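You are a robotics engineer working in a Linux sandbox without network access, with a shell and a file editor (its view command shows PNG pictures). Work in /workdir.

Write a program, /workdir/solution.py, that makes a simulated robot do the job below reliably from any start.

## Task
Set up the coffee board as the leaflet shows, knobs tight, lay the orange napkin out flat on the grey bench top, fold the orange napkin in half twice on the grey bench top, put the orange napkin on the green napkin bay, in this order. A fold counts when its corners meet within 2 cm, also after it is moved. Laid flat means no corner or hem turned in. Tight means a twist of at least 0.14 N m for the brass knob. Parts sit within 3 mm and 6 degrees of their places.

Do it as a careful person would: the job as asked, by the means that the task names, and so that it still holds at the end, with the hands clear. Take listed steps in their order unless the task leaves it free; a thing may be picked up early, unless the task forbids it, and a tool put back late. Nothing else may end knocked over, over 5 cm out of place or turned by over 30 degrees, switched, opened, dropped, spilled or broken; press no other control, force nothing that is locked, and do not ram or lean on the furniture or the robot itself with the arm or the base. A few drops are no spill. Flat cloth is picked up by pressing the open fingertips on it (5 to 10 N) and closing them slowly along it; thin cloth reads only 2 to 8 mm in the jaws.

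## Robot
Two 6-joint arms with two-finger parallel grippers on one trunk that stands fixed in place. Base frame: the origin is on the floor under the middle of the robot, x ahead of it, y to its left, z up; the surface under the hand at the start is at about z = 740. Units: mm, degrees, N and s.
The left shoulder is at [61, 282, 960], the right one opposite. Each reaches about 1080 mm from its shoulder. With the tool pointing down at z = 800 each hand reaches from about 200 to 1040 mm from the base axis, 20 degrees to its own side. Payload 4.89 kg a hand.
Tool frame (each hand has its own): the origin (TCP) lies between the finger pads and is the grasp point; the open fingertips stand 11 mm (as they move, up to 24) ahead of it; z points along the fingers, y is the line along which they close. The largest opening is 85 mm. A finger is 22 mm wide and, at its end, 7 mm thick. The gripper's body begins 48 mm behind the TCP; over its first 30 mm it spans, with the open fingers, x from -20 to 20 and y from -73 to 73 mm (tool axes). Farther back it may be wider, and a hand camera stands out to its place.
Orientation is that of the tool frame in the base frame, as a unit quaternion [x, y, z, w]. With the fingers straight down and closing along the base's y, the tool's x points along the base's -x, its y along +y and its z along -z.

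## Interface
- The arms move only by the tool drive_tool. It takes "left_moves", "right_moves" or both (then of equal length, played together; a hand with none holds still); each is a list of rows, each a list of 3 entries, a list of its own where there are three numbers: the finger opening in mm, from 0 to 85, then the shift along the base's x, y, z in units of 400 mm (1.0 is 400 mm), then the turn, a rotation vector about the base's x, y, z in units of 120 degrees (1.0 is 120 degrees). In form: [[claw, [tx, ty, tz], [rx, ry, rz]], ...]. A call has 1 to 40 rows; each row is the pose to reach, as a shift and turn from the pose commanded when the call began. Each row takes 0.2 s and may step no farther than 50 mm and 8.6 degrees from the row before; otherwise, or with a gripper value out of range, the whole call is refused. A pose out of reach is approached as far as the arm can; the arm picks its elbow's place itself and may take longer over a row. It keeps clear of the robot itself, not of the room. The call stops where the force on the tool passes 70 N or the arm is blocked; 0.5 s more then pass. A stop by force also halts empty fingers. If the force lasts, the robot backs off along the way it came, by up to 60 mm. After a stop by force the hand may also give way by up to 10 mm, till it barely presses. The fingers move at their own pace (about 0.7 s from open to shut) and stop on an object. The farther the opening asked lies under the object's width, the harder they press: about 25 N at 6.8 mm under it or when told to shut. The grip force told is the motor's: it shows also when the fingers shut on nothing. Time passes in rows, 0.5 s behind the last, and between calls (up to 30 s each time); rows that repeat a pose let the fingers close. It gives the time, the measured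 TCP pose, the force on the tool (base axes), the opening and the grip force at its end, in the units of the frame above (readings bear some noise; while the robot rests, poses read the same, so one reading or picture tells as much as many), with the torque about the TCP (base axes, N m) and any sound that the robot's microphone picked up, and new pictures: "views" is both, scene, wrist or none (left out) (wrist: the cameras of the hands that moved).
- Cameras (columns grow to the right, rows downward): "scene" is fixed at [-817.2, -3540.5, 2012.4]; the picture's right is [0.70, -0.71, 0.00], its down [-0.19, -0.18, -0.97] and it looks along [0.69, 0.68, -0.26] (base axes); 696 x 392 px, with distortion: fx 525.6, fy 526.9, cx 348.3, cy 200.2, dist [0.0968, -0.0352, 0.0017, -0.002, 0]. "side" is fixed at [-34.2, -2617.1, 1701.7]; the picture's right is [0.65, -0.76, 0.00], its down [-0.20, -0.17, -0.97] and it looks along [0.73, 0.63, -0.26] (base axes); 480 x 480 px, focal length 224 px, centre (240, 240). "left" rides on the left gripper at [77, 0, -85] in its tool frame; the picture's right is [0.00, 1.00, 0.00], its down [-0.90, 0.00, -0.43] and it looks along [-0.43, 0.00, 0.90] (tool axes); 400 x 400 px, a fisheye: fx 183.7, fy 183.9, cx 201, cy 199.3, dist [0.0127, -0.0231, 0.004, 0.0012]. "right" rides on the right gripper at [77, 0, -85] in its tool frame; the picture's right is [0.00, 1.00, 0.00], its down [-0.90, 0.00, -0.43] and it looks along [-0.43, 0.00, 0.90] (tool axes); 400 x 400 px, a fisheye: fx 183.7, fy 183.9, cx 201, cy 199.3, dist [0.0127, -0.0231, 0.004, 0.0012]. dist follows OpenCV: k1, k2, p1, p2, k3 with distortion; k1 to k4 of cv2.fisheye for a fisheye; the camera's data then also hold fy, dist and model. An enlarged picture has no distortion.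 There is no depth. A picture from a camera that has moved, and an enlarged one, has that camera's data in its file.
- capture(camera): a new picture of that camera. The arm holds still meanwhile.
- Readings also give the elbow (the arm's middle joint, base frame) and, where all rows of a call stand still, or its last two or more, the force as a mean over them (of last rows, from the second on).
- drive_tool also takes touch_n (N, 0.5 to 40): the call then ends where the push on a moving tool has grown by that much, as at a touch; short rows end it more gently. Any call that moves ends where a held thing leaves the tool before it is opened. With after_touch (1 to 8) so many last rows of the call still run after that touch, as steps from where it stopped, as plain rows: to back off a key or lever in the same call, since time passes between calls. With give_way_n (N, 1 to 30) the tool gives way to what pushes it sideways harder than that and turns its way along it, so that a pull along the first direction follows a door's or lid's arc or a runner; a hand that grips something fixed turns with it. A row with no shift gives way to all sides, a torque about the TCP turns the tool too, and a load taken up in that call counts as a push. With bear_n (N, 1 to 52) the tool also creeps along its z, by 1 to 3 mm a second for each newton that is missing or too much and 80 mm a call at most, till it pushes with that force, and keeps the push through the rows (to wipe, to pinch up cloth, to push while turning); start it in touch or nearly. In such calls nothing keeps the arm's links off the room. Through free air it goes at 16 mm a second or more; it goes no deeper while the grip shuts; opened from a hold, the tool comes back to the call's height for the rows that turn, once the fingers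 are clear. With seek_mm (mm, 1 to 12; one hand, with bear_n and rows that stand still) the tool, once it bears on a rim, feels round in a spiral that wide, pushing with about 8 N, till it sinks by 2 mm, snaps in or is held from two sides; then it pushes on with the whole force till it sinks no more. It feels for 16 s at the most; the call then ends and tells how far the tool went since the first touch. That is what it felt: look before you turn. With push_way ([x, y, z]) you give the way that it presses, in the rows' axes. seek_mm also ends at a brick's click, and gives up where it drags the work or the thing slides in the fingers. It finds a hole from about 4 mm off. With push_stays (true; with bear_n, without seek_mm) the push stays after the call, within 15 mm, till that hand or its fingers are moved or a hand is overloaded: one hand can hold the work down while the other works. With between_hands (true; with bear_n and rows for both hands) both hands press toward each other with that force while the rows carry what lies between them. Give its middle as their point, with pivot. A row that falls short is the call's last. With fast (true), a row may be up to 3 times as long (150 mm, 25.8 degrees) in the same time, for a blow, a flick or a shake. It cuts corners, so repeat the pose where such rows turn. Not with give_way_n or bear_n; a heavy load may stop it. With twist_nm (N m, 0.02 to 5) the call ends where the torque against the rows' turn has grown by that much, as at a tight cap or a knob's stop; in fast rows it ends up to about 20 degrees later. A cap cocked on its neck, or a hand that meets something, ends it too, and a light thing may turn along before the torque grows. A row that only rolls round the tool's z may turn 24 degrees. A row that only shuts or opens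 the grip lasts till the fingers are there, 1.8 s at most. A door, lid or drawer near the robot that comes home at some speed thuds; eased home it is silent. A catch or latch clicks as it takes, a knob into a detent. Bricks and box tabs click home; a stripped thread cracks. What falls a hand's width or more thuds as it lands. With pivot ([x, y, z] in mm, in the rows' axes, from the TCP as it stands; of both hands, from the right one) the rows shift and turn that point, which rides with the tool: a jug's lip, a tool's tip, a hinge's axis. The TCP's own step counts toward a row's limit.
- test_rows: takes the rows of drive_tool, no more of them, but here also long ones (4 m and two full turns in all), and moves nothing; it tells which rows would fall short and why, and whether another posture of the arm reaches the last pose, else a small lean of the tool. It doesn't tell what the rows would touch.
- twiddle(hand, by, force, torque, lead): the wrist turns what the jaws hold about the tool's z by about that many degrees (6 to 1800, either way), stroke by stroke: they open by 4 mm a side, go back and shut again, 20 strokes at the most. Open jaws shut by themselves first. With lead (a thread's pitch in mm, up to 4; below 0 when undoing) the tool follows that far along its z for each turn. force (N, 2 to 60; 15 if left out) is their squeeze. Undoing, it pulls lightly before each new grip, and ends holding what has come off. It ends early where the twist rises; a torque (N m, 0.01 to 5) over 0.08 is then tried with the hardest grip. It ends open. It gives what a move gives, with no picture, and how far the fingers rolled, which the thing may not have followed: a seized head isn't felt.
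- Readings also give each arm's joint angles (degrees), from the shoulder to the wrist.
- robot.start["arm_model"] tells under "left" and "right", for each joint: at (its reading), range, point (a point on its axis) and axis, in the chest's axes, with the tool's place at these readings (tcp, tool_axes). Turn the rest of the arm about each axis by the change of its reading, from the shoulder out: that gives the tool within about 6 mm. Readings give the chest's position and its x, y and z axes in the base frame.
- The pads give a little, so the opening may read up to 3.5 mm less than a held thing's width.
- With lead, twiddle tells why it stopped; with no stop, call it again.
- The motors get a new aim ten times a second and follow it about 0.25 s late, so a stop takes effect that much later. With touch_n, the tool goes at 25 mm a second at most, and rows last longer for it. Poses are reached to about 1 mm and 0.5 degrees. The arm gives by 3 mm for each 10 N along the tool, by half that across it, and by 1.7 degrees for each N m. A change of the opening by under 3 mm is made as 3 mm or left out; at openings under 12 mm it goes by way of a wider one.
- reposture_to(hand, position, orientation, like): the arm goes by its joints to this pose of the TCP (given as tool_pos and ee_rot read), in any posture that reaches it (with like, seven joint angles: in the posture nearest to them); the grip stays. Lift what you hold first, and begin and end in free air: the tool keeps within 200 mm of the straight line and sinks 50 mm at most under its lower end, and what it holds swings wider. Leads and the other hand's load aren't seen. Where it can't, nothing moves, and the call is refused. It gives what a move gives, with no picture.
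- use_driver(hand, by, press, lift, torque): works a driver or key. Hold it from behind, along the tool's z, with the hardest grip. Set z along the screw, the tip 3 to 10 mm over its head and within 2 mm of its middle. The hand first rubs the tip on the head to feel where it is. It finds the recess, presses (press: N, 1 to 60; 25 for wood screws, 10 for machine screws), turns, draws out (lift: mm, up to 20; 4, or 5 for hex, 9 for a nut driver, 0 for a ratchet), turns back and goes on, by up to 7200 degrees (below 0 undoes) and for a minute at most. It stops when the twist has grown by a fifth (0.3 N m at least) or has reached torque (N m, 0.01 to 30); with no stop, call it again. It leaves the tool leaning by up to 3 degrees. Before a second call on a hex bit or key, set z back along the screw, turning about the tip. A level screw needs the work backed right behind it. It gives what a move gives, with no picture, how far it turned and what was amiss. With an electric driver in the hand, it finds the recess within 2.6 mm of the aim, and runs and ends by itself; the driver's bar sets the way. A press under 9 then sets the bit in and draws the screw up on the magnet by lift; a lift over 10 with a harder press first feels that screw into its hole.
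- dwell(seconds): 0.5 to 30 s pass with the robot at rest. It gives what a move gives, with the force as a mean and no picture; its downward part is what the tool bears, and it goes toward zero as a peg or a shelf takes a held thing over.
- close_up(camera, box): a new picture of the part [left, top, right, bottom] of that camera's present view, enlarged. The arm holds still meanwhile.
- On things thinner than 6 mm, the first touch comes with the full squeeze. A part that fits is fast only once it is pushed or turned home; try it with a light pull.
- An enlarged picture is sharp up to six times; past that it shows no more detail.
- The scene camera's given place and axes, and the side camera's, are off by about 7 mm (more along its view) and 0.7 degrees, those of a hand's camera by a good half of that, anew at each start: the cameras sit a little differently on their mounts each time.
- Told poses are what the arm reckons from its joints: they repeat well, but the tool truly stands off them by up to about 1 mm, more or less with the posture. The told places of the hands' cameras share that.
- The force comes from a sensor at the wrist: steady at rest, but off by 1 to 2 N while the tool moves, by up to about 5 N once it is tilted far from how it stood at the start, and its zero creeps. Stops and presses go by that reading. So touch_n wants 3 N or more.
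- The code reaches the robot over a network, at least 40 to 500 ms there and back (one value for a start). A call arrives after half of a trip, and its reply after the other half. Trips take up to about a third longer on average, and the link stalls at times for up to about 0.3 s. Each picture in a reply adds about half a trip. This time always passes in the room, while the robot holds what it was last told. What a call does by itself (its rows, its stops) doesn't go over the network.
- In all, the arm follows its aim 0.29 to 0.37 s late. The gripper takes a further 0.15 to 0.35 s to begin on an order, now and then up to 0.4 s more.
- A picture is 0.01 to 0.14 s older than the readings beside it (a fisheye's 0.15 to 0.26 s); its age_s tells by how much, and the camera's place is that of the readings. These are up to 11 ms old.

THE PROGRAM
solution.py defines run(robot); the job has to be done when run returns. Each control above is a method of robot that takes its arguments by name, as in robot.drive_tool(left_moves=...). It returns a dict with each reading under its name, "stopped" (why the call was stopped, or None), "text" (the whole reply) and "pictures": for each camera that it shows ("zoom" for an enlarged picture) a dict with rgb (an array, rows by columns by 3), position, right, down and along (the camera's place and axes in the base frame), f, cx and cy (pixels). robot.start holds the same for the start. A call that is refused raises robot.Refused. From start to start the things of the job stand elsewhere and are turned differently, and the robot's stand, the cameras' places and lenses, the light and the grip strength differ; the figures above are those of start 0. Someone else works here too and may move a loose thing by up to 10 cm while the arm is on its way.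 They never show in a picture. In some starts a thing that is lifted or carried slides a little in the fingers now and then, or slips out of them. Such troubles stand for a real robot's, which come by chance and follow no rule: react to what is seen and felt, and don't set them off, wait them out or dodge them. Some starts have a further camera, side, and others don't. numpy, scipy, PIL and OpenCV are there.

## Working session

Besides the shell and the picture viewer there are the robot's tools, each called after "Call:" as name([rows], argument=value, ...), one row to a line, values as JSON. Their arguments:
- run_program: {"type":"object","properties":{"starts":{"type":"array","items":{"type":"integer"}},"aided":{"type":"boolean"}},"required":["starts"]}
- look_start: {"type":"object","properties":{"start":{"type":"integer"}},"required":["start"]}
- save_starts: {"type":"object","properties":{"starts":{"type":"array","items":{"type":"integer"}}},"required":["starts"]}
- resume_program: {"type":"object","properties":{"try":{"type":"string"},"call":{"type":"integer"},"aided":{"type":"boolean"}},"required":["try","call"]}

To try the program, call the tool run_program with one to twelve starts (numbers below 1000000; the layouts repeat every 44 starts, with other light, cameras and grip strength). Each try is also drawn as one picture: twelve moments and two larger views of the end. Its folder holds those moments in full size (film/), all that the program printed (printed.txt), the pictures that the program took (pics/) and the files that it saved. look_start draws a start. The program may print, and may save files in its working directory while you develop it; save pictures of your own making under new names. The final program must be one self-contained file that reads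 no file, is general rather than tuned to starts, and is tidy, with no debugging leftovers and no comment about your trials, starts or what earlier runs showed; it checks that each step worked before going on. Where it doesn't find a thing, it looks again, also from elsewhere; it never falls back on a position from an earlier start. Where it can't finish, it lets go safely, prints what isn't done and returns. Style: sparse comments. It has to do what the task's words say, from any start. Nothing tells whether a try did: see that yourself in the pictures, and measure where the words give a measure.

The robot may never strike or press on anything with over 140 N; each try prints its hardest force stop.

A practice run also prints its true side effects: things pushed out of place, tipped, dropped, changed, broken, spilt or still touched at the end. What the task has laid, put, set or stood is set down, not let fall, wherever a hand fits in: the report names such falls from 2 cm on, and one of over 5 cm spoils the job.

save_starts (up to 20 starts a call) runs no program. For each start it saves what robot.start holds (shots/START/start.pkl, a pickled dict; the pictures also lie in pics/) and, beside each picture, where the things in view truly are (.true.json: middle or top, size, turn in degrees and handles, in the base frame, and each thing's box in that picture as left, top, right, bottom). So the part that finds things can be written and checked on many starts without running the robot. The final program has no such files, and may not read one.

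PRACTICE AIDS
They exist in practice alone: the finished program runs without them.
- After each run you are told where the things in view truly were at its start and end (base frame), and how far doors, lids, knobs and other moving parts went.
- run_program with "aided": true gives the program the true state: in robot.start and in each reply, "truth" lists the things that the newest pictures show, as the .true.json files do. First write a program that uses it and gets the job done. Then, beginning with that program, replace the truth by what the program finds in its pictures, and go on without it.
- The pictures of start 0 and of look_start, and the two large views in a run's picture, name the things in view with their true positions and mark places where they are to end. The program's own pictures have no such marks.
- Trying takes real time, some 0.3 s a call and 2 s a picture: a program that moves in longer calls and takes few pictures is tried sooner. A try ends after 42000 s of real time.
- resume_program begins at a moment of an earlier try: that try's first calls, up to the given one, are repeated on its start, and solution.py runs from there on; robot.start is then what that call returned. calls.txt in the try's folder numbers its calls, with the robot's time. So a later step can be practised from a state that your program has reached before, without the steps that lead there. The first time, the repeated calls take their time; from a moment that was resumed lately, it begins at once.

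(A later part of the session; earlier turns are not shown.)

Call:
run_program(starts=[104,101,107,108,109,110,111,112], aided=true)

```text
start 104: the program ran to its end; ended at 885 s after 352 calls; force stops 0; side effects: none; picture: runs/065_start104/film.png
truly, at the start (base frame, mm): coffee board middle [718.0, 345.0, 753.0], turned -91.0 degrees; stand bridge middle [771.0, 47.0, 745.0], turned -80.0 degrees; coffee dripper middle [551.0, 266.0, 771.0], turned -167.0 degrees; stand post middle [792.0, -110.0, 811.0], turned -103.0 degrees; stand post middle [779.0, -164.0, 811.0], turned -103.0 degrees; mesh filter middle [520.0, 375.0, 762.0], turned -90.0 degrees; enamel mug middle [491.0, 459.0, 770.0], turned 87.0 degrees; sugar pot middle [537.0, 563.0, 760.0], turned -169.0 degrees; milk pot middle [478.0, 161.0, 767.0], turned -76.0 degrees; small water glass middle [566.0, 159.0, 771.0], turned 138.0 degrees; sugar pot lid middle [525.0, 634.0, 752.0], turned 2.0 degrees; brass knob middle [599.0, -212.0, 748.0], turned 13.0 degrees; brass knob middle [756.0, -386.0, 748.0], turned -131.0 degrees; orange napkin middle [553.0, -49.0, 755.0], its own corners [[596.0, 81.0, 741.0], [623.0, 33.0, 741.0], [481.0, -154.0, 748.0], [534.0, -31.0, 760.0]], 30% lying open; grey bench top top [780.0, 150.0, 740.0], turned -90.0 degrees; green napkin bay top [720.0, 443.0, 748.0], turned -91.0 degrees
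truly, at the end (base frame, mm): coffee board middle [718.0, 345.0, 753.0], turned -91.0 degrees; stand bridge middle [764.0, 252.0, 863.0], turned 89.0 degrees; coffee dripper middle [764.0, 252.0, 887.0], turned -123.0 degrees; stand post middle [765.0, 309.0, 813.0], turned 178.0 degrees; stand post middle [763.0, 194.0, 813.0], turned -93.0 degrees; mesh filter middle [763.0, 252.0, 898.0], turned -91.0 degrees; enamel mug middle [754.0, 253.0, 778.0], turned -92.0 degrees; sugar pot middle [660.0, 315.0, 768.0], turned -141.0 degrees; milk pot middle [658.0, 250.0, 775.0], turned -32.0 degrees; small water glass middle [657.0, 189.0, 779.0], turned -164.0 degrees; sugar pot lid middle [660.0, 315.0, 793.0], turned -70.0 degrees; brass knob middle [763.0, 194.0, 876.0], turned 38.0 degrees; brass knob middle [765.0, 309.0, 876.0], turned -142.0 degrees; orange napkin middle [553.0, -49.0, 755.0], its own corners [[596.0, 81.0, 741.0], [623.0, 33.0, 741.0], [481.0, -154.0, 748.0], [534.0, -31.0, 760.0]], 30% lying open; grey bench top top [780.0, 150.0, 740.0], turned -90.0 degrees; green napkin bay top [720.0, 443.0, 748.0], turned -91.0 degrees

start 101: the program ran to its end; ended at 260 s after 138 calls; force stops 0; side effects: none; picture: runs/065_start101/film.png
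truly, at the start (base frame, mm): coffee board middle [723.0, 221.0, 753.0], turned -91.0 degrees; stand bridge middle [681.0, -344.0, 745.0], turned 160.0 degrees; coffee dripper middle [522.0, 182.0, 771.0], turned 121.0 degrees; stand post middle [743.0, -103.0, 811.0], turned -77.0 degrees; stand post middle [755.0, -157.0, 811.0], turned -77.0 degrees; mesh filter middle [493.0, 298.0, 762.0], turned 100.0 degrees; enamel mug middle [647.0, 526.0, 770.0], turned -3.0 degrees; sugar pot middle [501.0, 568.0, 760.0], turned 156.0 degrees; milk pot middle [488.0, -26.0, 767.0], turned -93.0 degrees; small water glass middle [474.0, 84.0, 771.0], turned -152.0 degrees; sugar pot lid middle [553.0, 434.0, 752.0], turned 155.0 degrees; brass knob middle [937.0, -157.0, 748.0], turned -53.0 degrees; brass knob middle [884.0, -297.0, 748.0], turned -86.0 degrees; orange napkin middle [600.0, -207.0, 755.0], its own corners [[675.0, -86.0, 741.0], [683.0, -169.0, 742.0], [504.0, -300.0, 744.0], [578.0, -212.0, 748.0]], 30% lying open; grey bench top top [780.0, 50.0, 740.0], turned -90.0 degrees; green napkin bay top [725.0, 319.0, 748.0], turned -91.0 degrees
truly, at the end (base frame, mm): coffee board middle [723.0, 221.0, 753.0], turned -91.0 degrees; stand bridge middle [681.0, -344.0, 745.0], turned 160.0 degrees; coffee dripper middle [522.0, 182.0, 771.0], turned 121.0 degrees; stand post middle [771.0, 186.0, 813.0], turned -1.0 degrees; stand post middle [847.0, 74.0, 747.0], turned -70.0 degrees; mesh filter middle [493.0, 298.0, 762.0], turned 100.0 degrees; enamel mug middle [647.0, 526.0, 770.0], turned -3.0 degrees; sugar pot middle [501.0, 568.0, 760.0], turned 156.0 degrees; milk pot middle [488.0, -26.0, 767.0], turned -93.0 degrees; small water glass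 middle [474.0, 84.0, 771.0], turned -152.0 degrees; sugar pot lid middle [553.0, 434.0, 752.0], turned 155.0 degrees; brass knob middle [937.0, -157.0, 748.0], turned -53.0 degrees; brass knob middle [884.0, -297.0, 748.0], turned -86.0 degrees; orange napkin middle [600.0, -207.0, 755.0], its own corners [[675.0, -86.0, 741.0], [683.0, -169.0, 742.0], [504.0, -300.0, 744.0], [578.0, -212.0, 748.0]], 30% lying open; grey bench top top [780.0, 50.0, 740.0], turned -90.0 degrees; green napkin bay top [725.0, 319.0, 748.0], turned -91.0 degrees

start 107: the program ran to its end; ended at 1466 s after 520 calls; force stops 0; side effects: none; picture: runs/065_start107/film.png
truly, at the start (base frame, mm): coffee board middle [693.0, 238.0, 753.0], turned -89.0 degrees; stand bridge middle [783.0, -132.0, 745.0], turned -90.0 degrees; coffee dripper middle [512.0, 146.0, 771.0], turned -13.0 degrees; stand post middle [900.0, -172.0, 811.0], turned -79.0 degrees; stand post middle [910.0, -227.0, 811.0], turned -79.0 degrees; mesh filter middle [518.0, 275.0, 762.0], turned -69.0 degrees; enamel mug middle [618.0, 486.0, 770.0], turned -93.0 degrees; sugar pot middle [484.0, 596.0, 760.0], turned -166.0 degrees; milk pot middle [577.0, -10.0, 767.0], turned -172.0 degrees; small water glass middle [482.0, -81.0, 771.0], turned 4.0 degrees; sugar pot lid middle [492.0, 377.0, 752.0], turned -64.0 degrees; brass knob middle [790.0, -397.0, 748.0], turned 159.0 degrees; brass knob middle [737.0, -352.0, 748.0], turned 141.0 degrees; orange napkin middle [607.0, -170.0, 755.0], its own corners [[696.0, -72.0, 743.0], [691.0, -127.0, 741.0], [513.0, -254.0, 741.0], [579.0, -130.0, 766.0]], 27% lying open; grey bench top top [780.0, 50.0, 740.0], turned -90.0 degrees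; green napkin bay top [691.0, 336.0, 748.0], turned -89.0 degrees
truly, at the end (base frame, mm): coffee board middle [693.0, 238.0, 753.0], turned -89.0 degrees; stand bridge middle [743.0, 145.0, 863.0], turned 92.0 degrees; coffee dripper middle [739.0, 144.0, 896.0], turned -31.0 degrees; stand post middle [742.0, 204.0, 813.0], turned -180.0 degrees; stand post middle [744.0, 89.0, 813.0], turned -89.0 degrees; mesh filter middle [518.0, 275.0, 762.0], turned -69.0 degrees; enamel mug middle [732.0, 146.0, 778.0], turned -91.0 degrees; sugar pot middle [484.0, 596.0, 760.0], turned -166.0 degrees; milk pot middle [577.0, -10.0, 767.0], turned -172.0 degrees; small water glass middle [482.0, -81.0, 771.0], turned 4.0 degrees; brass knob middle [742.0, 204.0, 876.0], turned 178.0 degrees; orange napkin middle [606.0, -171.0, 753.0], its own corners [[696.0, -72.0, 744.0], [691.0, -127.0, 741.0], [512.0, -257.0, 741.0], [576.0, -130.0, 766.0]], 27% lying open; grey bench top top [780.0, 50.0, 740.0], turned -90.0 degrees; green napkin bay top [691.0, 336.0, 748.0], turned -89.0 degrees; post holder middle [905.0, -200.0, 752.0], turned -79.0 degrees

start 108: the program ran to its end; ended at 390 s after 223 calls; force stops 0; side effects: none; picture: runs/065_start108/film.png
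truly, at the start (base frame, mm): coffee board middle [749.0, 391.0, 753.0], turned -90.0 degrees; stand bridge middle [680.0, -189.0, 745.0], turned -160.0 degrees; coffee dripper middle [811.0, 129.0, 771.0], turned -158.0 degrees; stand post middle [847.0, -27.0, 811.0], turned -96.0 degrees; stand post middle [841.0, -83.0, 811.0], turned -96.0 degrees; mesh filter middle [566.0, 350.0, 762.0], turned -5.0 degrees; enamel mug middle [588.0, 703.0, 770.0], turned 175.0 degrees; sugar pot middle [586.0, 556.0, 760.0], turned -42.0 degrees; milk pot middle [546.0, 193.0, 767.0], turned -66.0 degrees; small water glass middle [520.0, 106.0, 771.0], turned 75.0 degrees; sugar pot lid middle [711.0, 676.0, 752.0], turned -81.0 degrees; brass knob middle [916.0, -54.0, 748.0], turned 138.0 degrees; brass knob middle [737.0, -95.0, 748.0], turned -62.0 degrees; orange napkin middle [650.0, 26.0, 756.0], its own corners [[739.0, 126.0, 742.0], [740.0, 66.0, 742.0], [562.0, -29.0, 741.0], [629.0, 58.0, 759.0]], 31% lying open; grey bench top top [830.0, 200.0, 740.0], turned -90.0 degrees; green napkin bay top [749.0, 489.0, 748.0], turned -90.0 degrees
truly, at the end (base frame, mm): coffee board middle [749.0, 391.0, 753.0], turned -90.0 degrees; stand bridge middle [702.0, 303.0, 761.0], turned -110.0 degrees; coffee dripper middle [811.0, 129.0, 771.0], turned -158.0 degrees; stand post middle [797.0, 356.0, 813.0], turned -180.0 degrees; stand post middle [797.0, 241.0, 813.0], turned -90.0 degrees; mesh filter middle [566.0, 350.0, 762.0], turned -5.0 degrees; enamel mug middle [786.0, 299.0, 778.0], turned -90.0 degrees; sugar pot middle [586.0, 556.0, 760.0], turned -42.0 degrees; milk pot middle [546.0, 193.0, 767.0], turned -66.0 degrees; small water glass middle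 [520.0, 106.0, 771.0], turned 75.0 degrees; sugar pot lid middle [711.0, 676.0, 752.0], turned -81.0 degrees; brass knob middle [916.0, -54.0, 748.0], turned 138.0 degrees; brass knob middle [737.0, -95.0, 748.0], turned -62.0 degrees; orange napkin middle [650.0, 26.0, 756.0], its own corners [[739.0, 126.0, 742.0], [740.0, 66.0, 742.0], [562.0, -29.0, 741.0], [629.0, 58.0, 759.0]], 31% lying open; grey bench top top [830.0, 200.0, 740.0], turned -90.0 degrees; green napkin bay top [749.0, 489.0, 748.0], turned -90.0 degrees

start 109: the program ran to its end; ended at 1847 s after 1095 calls; force stops 0; side effects: none; picture: runs/065_start109/film.png
truly, at the start (base frame, mm): coffee board middle [696.0, 433.0, 753.0], turned -95.0 degrees; stand bridge middle [760.0, 121.0, 745.0], turned -80.0 degrees; coffee dripper middle [522.0, 335.0, 771.0], turned -90.0 degrees; stand post middle [857.0, -15.0, 811.0], turned -94.0 degrees; stand post middle [854.0, -71.0, 811.0], turned -94.0 degrees; mesh filter middle [520.0, 425.0, 762.0], turned -90.0 degrees; enamel mug middle [521.0, 520.0, 770.0], turned -87.0 degrees; sugar pot middle [606.0, 718.0, 760.0], turned -10.0 degrees; milk pot middle [452.0, 173.0, 767.0], turned -97.0 degrees; small water glass middle [633.0, 154.0, 771.0], turned 49.0 degrees; sugar pot lid middle [506.0, 620.0, 752.0], turned 19.0 degrees; brass knob middle [783.0, -235.0, 748.0], turned -157.0 degrees; brass knob middle [650.0, -146.0, 748.0], turned -46.0 degrees; orange napkin middle [613.0, -10.0, 757.0], its own corners [[696.0, 83.0, 743.0], [698.0, 35.0, 741.0], [524.0, -41.0, 741.0], [591.0, -25.0, 745.0]], 26% lying open; grey bench top top [780.0, 200.0, 740.0], turned -90.0 degrees; green napkin bay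 top [704.0, 530.0, 748.0], turned -95.0 degrees
truly, at the end (base frame, mm): coffee board middle [696.0, 433.0, 753.0], turned -95.0 degrees; stand bridge middle [736.0, 336.0, 863.0], turned 85.0 degrees; coffee dripper middle [737.0, 337.0, 887.0], turned -20.0 degrees; stand post middle [741.0, 394.0, 813.0], turned 174.0 degrees; stand post middle [731.0, 279.0, 813.0], turned -98.0 degrees; mesh filter middle [735.0, 336.0, 898.0], turned 149.0 degrees; enamel mug middle [725.0, 337.0, 778.0], turned -95.0 degrees; sugar pot middle [635.0, 405.0, 768.0], turned -15.0 degrees; milk pot middle [630.0, 342.0, 775.0], turned 70.0 degrees; small water glass middle [625.0, 280.0, 779.0], turned -140.0 degrees; sugar pot lid middle [635.0, 405.0, 793.0], turned -21.0 degrees; brass knob middle [741.0, 394.0, 876.0], turned -131.0 degrees; brass knob middle [731.0, 279.0, 876.0], turned -1.0 degrees; orange napkin middle [613.0, -10.0, 757.0], its own corners [[696.0, 83.0, 743.0], [698.0, 35.0, 741.0], [524.0, -41.0, 741.0], [591.0, -25.0, 745.0]], 26% lying open; grey bench top top [780.0, 200.0, 740.0], turned -90.0 degrees; green napkin bay top [705.0, 530.0, 748.0], turned -95.0 degrees

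start 110: the program ran to its end; ended at 622 s after 297 calls; force stops 0; side effects: none; picture: runs/065_start110/film.png
truly, at the start (base frame, mm): coffee board middle [723.0, 378.0, 753.0], turned -90.0 degrees; stand bridge middle [762.0, 43.0, 745.0], turned -81.0 degrees; coffee dripper middle [547.0, 310.0, 771.0], turned -30.0 degrees; stand post middle [832.0, -84.0, 811.0], turned -78.0 degrees; stand post middle [844.0, -139.0, 811.0], turned -78.0 degrees; mesh filter middle [517.0, 449.0, 762.0], turned -59.0 degrees; enamel mug middle [562.0, 569.0, 770.0], turned -81.0 degrees; sugar pot middle [638.0, 694.0, 760.0], turned 116.0 degrees; milk pot middle [480.0, 99.0, 767.0], turned -71.0 degrees; small water glass middle [560.0, 151.0, 771.0], turned -171.0 degrees; sugar pot lid middle [474.0, 597.0, 752.0], turned -77.0 degrees; brass knob middle [763.0, -190.0, 748.0], turned 135.0 degrees; brass knob middle [968.0, -264.0, 748.0], turned -151.0 degrees; orange napkin middle [594.0, -11.0, 754.0], its own corners [[664.0, 91.0, 741.0], [677.0, 42.0, 741.0], [514.0, -85.0, 741.0], [475.0, 2.0, 741.0]], 35% lying open; grey bench top top [780.0, 200.0, 740.0], turned -90.0 degrees; green napkin bay top [722.0, 476.0, 748.0], turned -90.0 degrees
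truly, at the end (base frame, mm): coffee board middle [723.0, 376.0, 753.0], turned -90.0 degrees; stand bridge middle [840.0, 287.0, 756.0], turned -89.0 degrees; coffee dripper middle [547.0, 310.0, 771.0], turned -30.0 degrees; stand post middle [771.0, 341.0, 813.0], turned 0.0 degrees; stand post middle [771.0, 226.0, 813.0], turned -90.0 degrees; mesh filter middle [517.0, 449.0, 762.0], turned -59.0 degrees; enamel mug middle [761.0, 284.0, 778.0], turned -91.0 degrees; sugar pot middle [638.0, 694.0, 760.0], turned 116.0 degrees; milk pot middle [480.0, 99.0, 767.0], turned -71.0 degrees; small water glass middle [560.0, 151.0, 771.0], turned -171.0 degrees; brass knob middle [763.0, -190.0, 748.0], turned 135.0 degrees; brass knob middle [968.0, -264.0, 748.0], turned -151.0 degrees; orange napkin middle [594.0, -11.0, 754.0], its own corners [[664.0, 91.0, 741.0], [677.0, 42.0, 741.0], [514.0, -85.0, 741.0], [475.0, 2.0, 741.0]], 35% lying open; grey bench top top [780.0, 200.0, 740.0], turned -90.0 degrees; green napkin bay top [723.0, 474.0, 748.0], turned -90.0 degrees; leaflet middle [973.0, 207.0, 873.0], turned -88.0 degrees

start 111: the program ran to its end; ended at 1032 s after 447 calls; force stops 0; side effects: none; picture: runs/065_start111/film.png
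truly, at the start (base frame, mm): coffee board middle [714.0, 397.0, 753.0], turned -88.0 degrees; stand bridge middle [776.0, 78.0, 745.0], turned 95.0 degrees; coffee dripper middle [516.0, 315.0, 771.0], turned -98.0 degrees; stand post middle [750.0, -65.0, 811.0], turned -69.0 degrees; stand post middle [770.0, -117.0, 811.0], turned -69.0 degrees; mesh filter middle [544.0, 422.0, 762.0], turned -96.0 degrees; enamel mug middle [536.0, 528.0, 770.0], turned -175.0 degrees; sugar pot middle [555.0, 756.0, 760.0], turned -44.0 degrees; milk pot middle [550.0, 164.0, 767.0], turned 42.0 degrees; small water glass middle [467.0, 207.0, 771.0], turned 161.0 degrees; sugar pot lid middle [693.0, 707.0, 752.0], turned -139.0 degrees; brass knob middle [702.0, -181.0, 748.0], turned 100.0 degrees; brass knob middle [507.0, 4.0, 748.0], turned 44.0 degrees; orange napkin middle [590.0, 12.0, 754.0], its own corners [[681.0, 116.0, 743.0], [679.0, 46.0, 741.0], [477.0, -45.0, 750.0], [578.0, 31.0, 783.0]], 31% lying open; grey bench top top [780.0, 200.0, 740.0], turned -90.0 degrees; green napkin bay top [711.0, 495.0, 748.0], turned -88.0 degrees
truly, at the end (base frame, mm): coffee board middle [715.0, 397.0, 753.0], turned -88.0 degrees; stand bridge middle [766.0, 307.0, 863.0], turned 92.0 degrees; coffee dripper middle [765.0, 307.0, 887.0], turned -141.0 degrees; stand post middle [764.0, 365.0, 813.0], turned 0.0 degrees; stand post middle [768.0, 249.0, 813.0], turned -90.0 degrees; mesh filter middle [767.0, 307.0, 898.0], turned 66.0 degrees; enamel mug middle [755.0, 307.0, 778.0], turned -87.0 degrees; sugar pot middle [658.0, 363.0, 768.0], turned -87.0 degrees; milk pot middle [660.0, 299.0, 775.0], turned 131.0 degrees; small water glass middle [663.0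, 237.0, 779.0], turned -129.0 degrees; sugar pot lid middle [658.0, 363.0, 793.0], turned 166.0 degrees; brass knob middle [764.0, 365.0, 876.0], turned 79.0 degrees; brass knob middle [768.0, 249.0, 876.0], turned 91.0 degrees; orange napkin middle [590.0, 12.0, 754.0], its own corners [[681.0, 116.0, 743.0], [679.0, 46.0, 741.0], [477.0, -45.0, 750.0], [578.0, 31.0, 783.0]], 31% lying open; grey bench top top [780.0, 200.0, 740.0], turned -90.0 degrees; green napkin bay top [711.0, 495.0, 748.0], turned -88.0 degrees

start 112: the program ran to its end; ended at 278 s after 127 calls; force stops 0; side effects: none; picture: runs/065_start112/film.png
truly, at the start (base frame, mm): coffee board middle [749.0, 267.0, 753.0], turned -90.0 degrees; stand bridge middle [810.0, -28.0, 745.0], turned -88.0 degrees; coffee dripper middle [590.0, 209.0, 771.0], turned -93.0 degrees; stand post middle [832.0, -187.0, 811.0], turned -90.0 degrees; stand post middle [831.0, -243.0, 811.0], turned -90.0 degrees; mesh filter middle [584.0, 341.0, 762.0], turned 161.0 degrees; enamel mug middle [587.0, 473.0, 770.0], turned -102.0 degrees; sugar pot middle [674.0, 584.0, 760.0], turned 85.0 degrees; milk pot middle [520.0, 126.0, 767.0], turned 22.0 degrees; small water glass middle [593.0, 71.0, 771.0], turned 14.0 degrees; sugar pot lid middle [527.0, 607.0, 752.0], turned 170.0 degrees; brass knob middle [848.0, -417.0, 748.0], turned -52.0 degrees; brass knob middle [671.0, -206.0, 748.0], turned -169.0 degrees; orange napkin middle [606.0, -141.0, 755.0], its own corners [[685.0, -40.0, 741.0], [691.0, -94.0, 741.0], [519.0, -211.0, 741.0], [487.0, -120.0, 741.0]], 34% lying open; grey bench top top [830.0, 100.0, 740.0], turned -90.0 degrees; green napkin bay top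 [749.0, 365.0, 748.0], turned -90.0 degrees
truly, at the end (base frame, mm): coffee board middle [749.0, 267.0, 753.0], turned -90.0 degrees; stand bridge middle [810.0, -28.0, 745.0], turned -88.0 degrees; coffee dripper middle [590.0, 209.0, 771.0], turned -93.0 degrees; stand post middle [733.0, 212.0, 768.0], turned 0.0 degrees; stand post middle [831.0, -243.0, 811.0], turned -90.0 degrees; mesh filter middle [584.0, 341.0, 762.0], turned 161.0 degrees; enamel mug middle [587.0, 473.0, 770.0], turned -102.0 degrees; sugar pot middle [674.0, 584.0, 760.0], turned 85.0 degrees; milk pot middle [520.0, 126.0, 767.0], turned 22.0 degrees; small water glass middle [593.0, 71.0, 771.0], turned 14.0 degrees; sugar pot lid middle [527.0, 607.0, 752.0], turned 170.0 degrees; brass knob middle [848.0, -417.0, 748.0], turned -52.0 degrees; brass knob middle [671.0, -206.0, 748.0], turned -169.0 degrees; orange napkin middle [606.0, -141.0, 755.0], its own corners [[685.0, -40.0, 741.0], [691.0, -94.0, 741.0], [519.0, -211.0, 741.0], [487.0, -120.0, 741.0]], 34% lying open; grey bench top top [830.0, 100.0, 740.0], turned -90.0 degrees; green napkin bay top [749.0, 365.0, 748.0], turned -90.0 degrees
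```

```bash
cd /workdir && ls runs | tail -12 && wc -l src/*.py
```

```text
064_start96
064_start97
064_start98
064_start99
065_start101
065_start104
065_start107
065_start108
065_start109
065_start110
065_start111
065_start112
   230 src/a_core.py
   165 src/b_view.py
   179 src/c_fit.py
   182 src/d_things.py
   239 src/e_scene.py
    97 src/f_moves.py
   157 src/f_search.py
   459 src/g_board.py
   316 src/h_cloth.py
   389 src/i_napkin.py
    47 src/j_job.py
  2460 total
```

```bash
cd /workdir && for d in runs/065_*; do echo == $d; grep -n "DROP\|RESULT\|found\|route\|trouble" $d/log.txt | cut -c1-220 | head -24; done
```

```text
== runs/065_start101
27:route post left [-77.04  -0.07] [-0.84  0.  ]  [771.12 185.59 748.  ] 0
39:RESULT post 133.3
40:route post right [12.96 -0.11] [-0.84  0.  ]  [769.43  70.6  748.  ] 0
44:DROP post [ 8.73 -4.87  0.  ] 94 155.6
45: trouble probe 6.0 [778.3  65.6 901.8] [{'name': 'stand post', 'centre': [771.0, 186.0, 813.0], 'size': [14.0, 14.0, 130.0], 'yaw': -1.0, 'tilt': 0, 'foot_top_z': [748.0, 878.0]}, {'name': 'stand post', 'centre': [847
49:route post left [-0.84  0.  ] [-0.84  0.  ]  [769.43  70.6  748.  ] 0
71: found post [847.81  75.26 747.79] 89 81 [([771.0, 186.0, 813.0], 0), ([847.0, 74.0, 747.0], 90)]
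72:RESULT EXC Lost('neither hand can get at the post')
== runs/065_start104
22:route post left [ 77.79 -14.91] [ -1.1 -15. ]  [764.95 308.7  748.  ] 0
34:RESULT post 142.3
35:route post left [-12.56  14.92] [-1.1 15. ]  [762.75 193.72 748.  ] 0
47:RESULT post 185.8
48:route mug left [122.91   0.  ] [-56.1   0. ]  [763.85 251.21 748.  ] 0
61:RESULT mug 220.9
62:route bridge left [-79.54   0.  ] [88.84  0.  ]  [765.16 252.1  858.  ] 0
73:RESULT bridge 252.2
74:route knob right [0. 0.] [-16.16   0.  ] relay [ 671. -240.  740.] 0
78: trouble a move was stopped: stopped in row 3 (right hand): the held thing left the tool; the commanded pose is now the measured one 11.3 [ 755.5 -386.8  796. ] [{'name': 'brass knob', 'centre': [599.0, -212.0, 748.0]
79:route knob right [0. 0.] [-16.16   0.  ] relay [ 671. -240.  740.] 0
85:route knob left [-16.1   0. ] [-1.16  0.  ]  [766.33 309.59 874.4 ] 0
100:RESULT knob 498.2
101:route knob left [-30.   0.] [-1.16  0.  ]  [764.   194.62 874.4 ] 0
116:RESULT knob 687.0
117:route dripper left [-45.   0.] [-1.16  0.  ]  [765.16 252.1  856.5 ] 0
129:RESULT dripper 716.2
130:route filter left [0. 0.] [-1.16  0.  ]  [765.16 252.1  876.  ] 0
141:RESULT filter 746.6
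142:route sugar pot left [-75.   0.] [-46.16   0.  ]  [660.41 314.74 748.  ] 0
153:RESULT sugar pot 776.4
154:route milk pot left [0. 0.] [43.84  0.  ]  [659.11 250.75 748.  ] 0
165:RESULT milk pot 804.6
166:route glass left [0. 0.] [58.84  0.  ]  [657.86 188.77 748.  ] 0
== runs/065_start107
47:route post right [-78.47  14.65] [ 1.31 15.  ]  [739.29 204.6  748.  ] 0
52: found post [ 898.42 -171.58  811.  ] 0 168 [([900.0, -172.0, 811.0], 0), ([910.0, -227.0, 811.0], 0)]
53:route post right [-79.15  15.  ] [ 1.31 15.  ]  [739.29 204.6  748.  ] 0
57:DROP post [ 1.76 -0.95  0.  ] 110 185.2
58: trouble probe 6.1 [739.1 203.8 902.1] [{'name': 'stand post', 'centre': [671.0, 208.0, 767.0], 'size': [14.0, 14.0, 130.0], 'yaw': -179.0, 'tilt': 97, 'foot_top_z': [752.0, 782.0]}, {'name': 'stand post', 'centre': [
62:route post left [1.31 0.  ] [1.31 0.  ]  [739.29 204.6  748.  ] 0
75: found post [669.41 207.26 767.11] 96 175 [([671.0, 208.0, 767.0], 97), ([910.0, -228.0, 811.0], 0)]
76:route post right [174.71 -44.28] [ 1.31 52.  ]  [739.29 204.6  748.  ] 0
97:RESULT post 382.5
98:route post right [10.86 -0.15] [1.31 0.  ]  [741.91  89.63 748.  ] 0
115:RESULT post 469.9
116:route mug left [51.22  0.  ] [56.31  0.  ]  [740.6  147.12 748.  ] 0
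121:DROP mug [1.95 0.46 0.  ] 269 493.9
122: trouble probe 50.0 [743.1 147.  845.7] [{'name': 'enamel mug', 'centre': [732.0, 149.0, 778.0], 'size': [58.0, 79.0, 60.0], 'yaw': -105.0, 'tilt': 0, 'foot_top_z': [748.0, 808.0]}]
132:route mug left [-69.7   0. ] [-53.69   0.  ]  [740.6  147.12 748.  ] 0
145:RESULT mug 539.8
146:route bridge left [89.92  0.  ] [-88.84   0.  ]  [741.76 145.99 858.  ] 0
157:RESULT bridge 578.6
158:route knob right [-30.   0.] [31.16  0.  ] relay [ 529. -300.  740.] 0
164:route knob left [31.01  0.  ] [1.16 0.  ]  [740.6  203.47 874.4 ] 0
179:RESULT knob 811.2
180:route knob right [0. 0.] [1.16 0.  ]  [742.92  88.5  874.4 ] 0
195:RESULT knob 1009.7
196:route dripper left [0. 0.] [1.16 0.  ]  [741.76 145.99 856.5 ] 0
== runs/065_start108
25:route post left [ 83.78 -15.02] [ -0.11 -15.  ]  [797.41 355.64 748.  ] 0
37:RESULT post 147.6
38:route post left [-4.92 15.06] [-0.11 15.  ]  [797.2  240.64 748.  ] 0
55:RESULT post 227.6
56:route mug left [-40.57   0.  ] [54.89  0.  ]  [797.31 298.14 748.  ] 0
61:DROP mug [ 0. -0.  0.] 147 247.6
62: trouble probe 50.4 [797.6 299.1 846.1] [{'name': 'enamel mug', 'centre': [786.0, 296.0, 778.0], 'size': [58.0, 79.0, 60.0], 'yaw': -81.0, 'tilt': 0, 'foot_top_z': [748.0, 808.0]}]
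72:route mug left [63.97  0.  ] [54.89  0.  ]  [797.31 298.14 748.  ] 0
85:RESULT mug 291.2
86:route bridge left [19.92  0.  ] [89.89  0.  ]  [797.31 298.14 858.  ] 0
90:DROP bridge [-4.03  2.96  0.  ] 182 309.9
91: trouble probe 60.0 [793.9 301.3 928. ] [{'name': 'stand bridge', 'centre': [702.0, 303.0, 761.0], 'size': [140.0, 68.0, 10.0], 'yaw': -110.0, 'tilt': 180, 'foot_top_z': [756.0, 766.0]}]
95:route bridge left [89.89  0.  ] [89.89  0.  ]  [797.31 298.14 858.  ] 0
126: found bridge [702.   302.76 761.06] 1 -28 [([702.0, 303.0, 761.0], 180)]
127:RESULT EXC Lost('neither hand can get at the bridge')
== runs/065_start109
24:route post left [ 86.05 -14.93] [ -5.12 -15.  ]  [740.83 394.67 748.  ] 0
36:RESULT post 139.5
37:route post left [-3.51 15.  ] [-5.12 15.  ]  [730.57 280.13 748.  ] 0
50:RESULT post 188.3
51:route mug left [57.8  0. ] [49.88  0.  ]  [735.7 337.4 748. ] 0
64:RESULT mug 214.8
65:route bridge left [-80.44   0.  ] [84.88  0.  ]  [735.7 337.4 858. ] 0
69:DROP bridge [ 0. -0.  0.] 138 235.8
70: trouble probe 59.9 [735.8 338.  928.7] [{'name': 'stand bridge', 'centre': [735.0, 336.0, 863.0], 'size': [140.0, 68.0, 10.0], 'yaw': 85.0, 'tilt': 0, 'foot_top_z': [858.0, 868.0]}]
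73:RESULT bridge 239.2
74:route knob right [0. 0.] [-5.12  0.  ] relay [ 731. -180.  740.] 0
80:route knob left [-5.26  0.  ] [39.88  0.  ]  [740.83 394.67 874.4 ] 0
95:RESULT knob 470.0
96:route knob left [-45.   0.] [-5.12  0.  ]  [730.57 280.13 874.4 ] 0
102: found knob [ 598.9  -156.06  747.51] 5 4 [([740.0, 393.0, 876.0], 0), ([598.0, -158.0, 748.0], 0)]
103:route knob left [-73.2   0. ] [-5.12  0.  ]  [730.57 280.13 874.4 ] 0
118:RESULT knob 699.4
119:route dripper left [-75.   0.] [-5.12  0.  ]  [735.7 337.4 856.5] 0
131:RESULT dripper 730.6
132:route filter left [0. 0.] [-35.12   0.  ]  [735.7 337.4 876. ] 0
136:DROP filter [ 1.02 -4.89  0.  ] 245 747.0
137: trouble probe 68.4 [ 737.2  332.4 1000.9] [{'name': 'mesh filter', 'centre': [738.0, 339.0, 898.0], 'size': [76.0, 76.0, 45.0], 'yaw': -121.0, 'tilt': 0, 'foot_top_z': [876.0, 921.0]}]
144:route filter left [54.88  0.  ] [-35.12   0.  ]  [735.7 337.4 876. ] 0
155:RESULT filter 794.8
== runs/065_start110
25:route post left [-77.84  14.94] [ 0.32 15.  ]  [770.   343.32 748.  ] 0
40:RESULT post 192.6
41:route post left [12.02 30.  ] [ 0.32 30.  ]  [770.65 228.32 748.  ] 0
45:DROP post [-9.75 -2.22  0.  ] 109 214.8
46: trouble probe 6.0 [756.1 226.3 899.9] [{'name': 'stand post', 'centre': [771.0, 342.0, 813.0], 'size': [14.0, 14.0, 130.0], 'yaw': 0.0, 'tilt': 0, 'foot_top_z': [748.0, 878.0]}, {'name': 'stand post', 'centre': [689.
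50:route post left [0.32 0.  ] [0.32 0.  ]  [770.65 228.32 748.  ] 0
76: found post [687.22 263.37 764.5 ] 89 164 [([771.0, 342.0, 813.0], 0), ([689.0, 263.0, 763.0], 90)]
77:route post right [163.76 -36.61] [ 0.32 52.  ]  [770.65 228.32 748.  ] 0
97:route post left [0.14 0.  ] [0.13 0.  ]  [770.63 227.21 748.  ] 0
110:RESULT post 523.8
111:route mug left [-47.31   0.  ] [-54.87   0.  ]  [770.5  284.71 748.  ] 0
124:RESULT mug 555.8
125:route bridge left [-81.08   0.  ] [-89.87   0.  ]  [770.5  284.71 858.  ] 0
129:DROP bridge [ 0.88 -9.96  0.  ] 276 575.2
130: trouble probe 60.0 [771.4 274.7 929.3] [{'name': 'stand bridge', 'centre': [840.0, 287.0, 756.0], 'size': [140.0, 68.0, 10.0], 'yaw': -89.0, 'tilt': 162, 'foot_top_z': [740.0, 771.0]}]
134:route bridge left [-89.87   0.  ] [-89.87   0.  ]  [770.5  284.71 858.  ] 0
149: found bridge [838.82 287.4  755.37] 18 2 [([840.0, 287.0, 756.0], 162)]
150:RESULT EXC Lost('neither hand can get at the bridge')
== runs/065_start111
36:route post left [-68.53  -0.1 ] [2.18 0.  ]  [763.51 363.9  748.  ] 0
52:RESULT post 229.6
53:route post left [21.32 -0.05] [2.18 0.  ]  [767.89 248.98 748.  ] 0
66:RESULT post 278.0
67:route mug left [-39.79   0.  ] [47.18  0.  ]  [765.7  306.44 748.  ] 0
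80:RESULT mug 304.8
81:route bridge left [-85.11   0.  ] [-87.82   0.  ]  [765.7  306.44 858.  ] 0
85:DROP bridge [0. 0. 0.] 192 323.1
86: trouble probe 60.1 [765.5 306.2 928. ] [{'name': 'stand bridge', 'centre': [766.0, 307.0, 863.0], 'size': [140.0, 68.0, 10.0], 'yaw': 93.0, 'tilt': 0, 'foot_top_z': [858.0, 868.0]}]
89:RESULT bridge 326.8
90:route knob left [15.  0.] [2.18 0.  ]  [763.51 363.9  874.4 ] 0
105:RESULT knob 516.7
106:route knob left [15.  0.] [62.18  0.  ]  [767.89 248.98 874.4 ] 0
121:RESULT knob 696.8
122:route dripper left [45.  0.] [2.18 0.  ]  [765.7  306.44 856.5 ] 0
134:RESULT dripper 728.1
135:route filter left [0. 0.] [-57.82   0.  ]  [765.7  306.44 876.  ] 0
139:DROP filter [ 0. -0.  0.] 267 744.7
140: trouble probe 68.3 [ 765.7  306.  1000.1] [{'name': 'mesh filter', 'centre': [764.0, 304.0, 898.0], 'size': [76.0, 76.0, 45.0], 'yaw': -159.0, 'tilt': 0, 'foot_top_z': [876.0, 921.0]}]
147:route filter left [77.18  0.  ] [-57.82   0.  ]  [765.7  306.44 876.  ] 0
158:RESULT filter 792.7
159:route sugar pot left [0. 0.] [-42.82   0.  ]  [657.48 362.86 748.  ] 0
170:RESULT sugar pot 823.9
171:route milk pot left [-45.   0.] [47.18  0.  ]  [659.91 298.91 748.  ] 0
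== runs/065_start112
25:route post left [-0.05 30.01] [-0.32 30.  ]  [797.44 231.47 748.  ] 0
29:DROP post [ 4.6  -1.97  0.  ] 70 128.6
30: trouble probe 6.0 [797.5 230.3 902.1] [{'name': 'stand post', 'centre': [733.0, 212.0, 768.0], 'size': [14.0, 14.0, 130.0], 'yaw': 0.0, 'tilt': 96, 'foot_top_z': [754.0, 782.0]}, {'name': 'stand post', 'centre': [831
34:route post left [-0.32  0.  ] [-0.32  0.  ]  [797.44 231.47 748.  ] 0
61: found post [882.21 219.92 753.16] 89 -92 [([733.0, 212.0, 768.0], 96), ([831.0, -243.0, 811.0], 0)]
62:RESULT EXC Lost('neither hand can get at the post')
```

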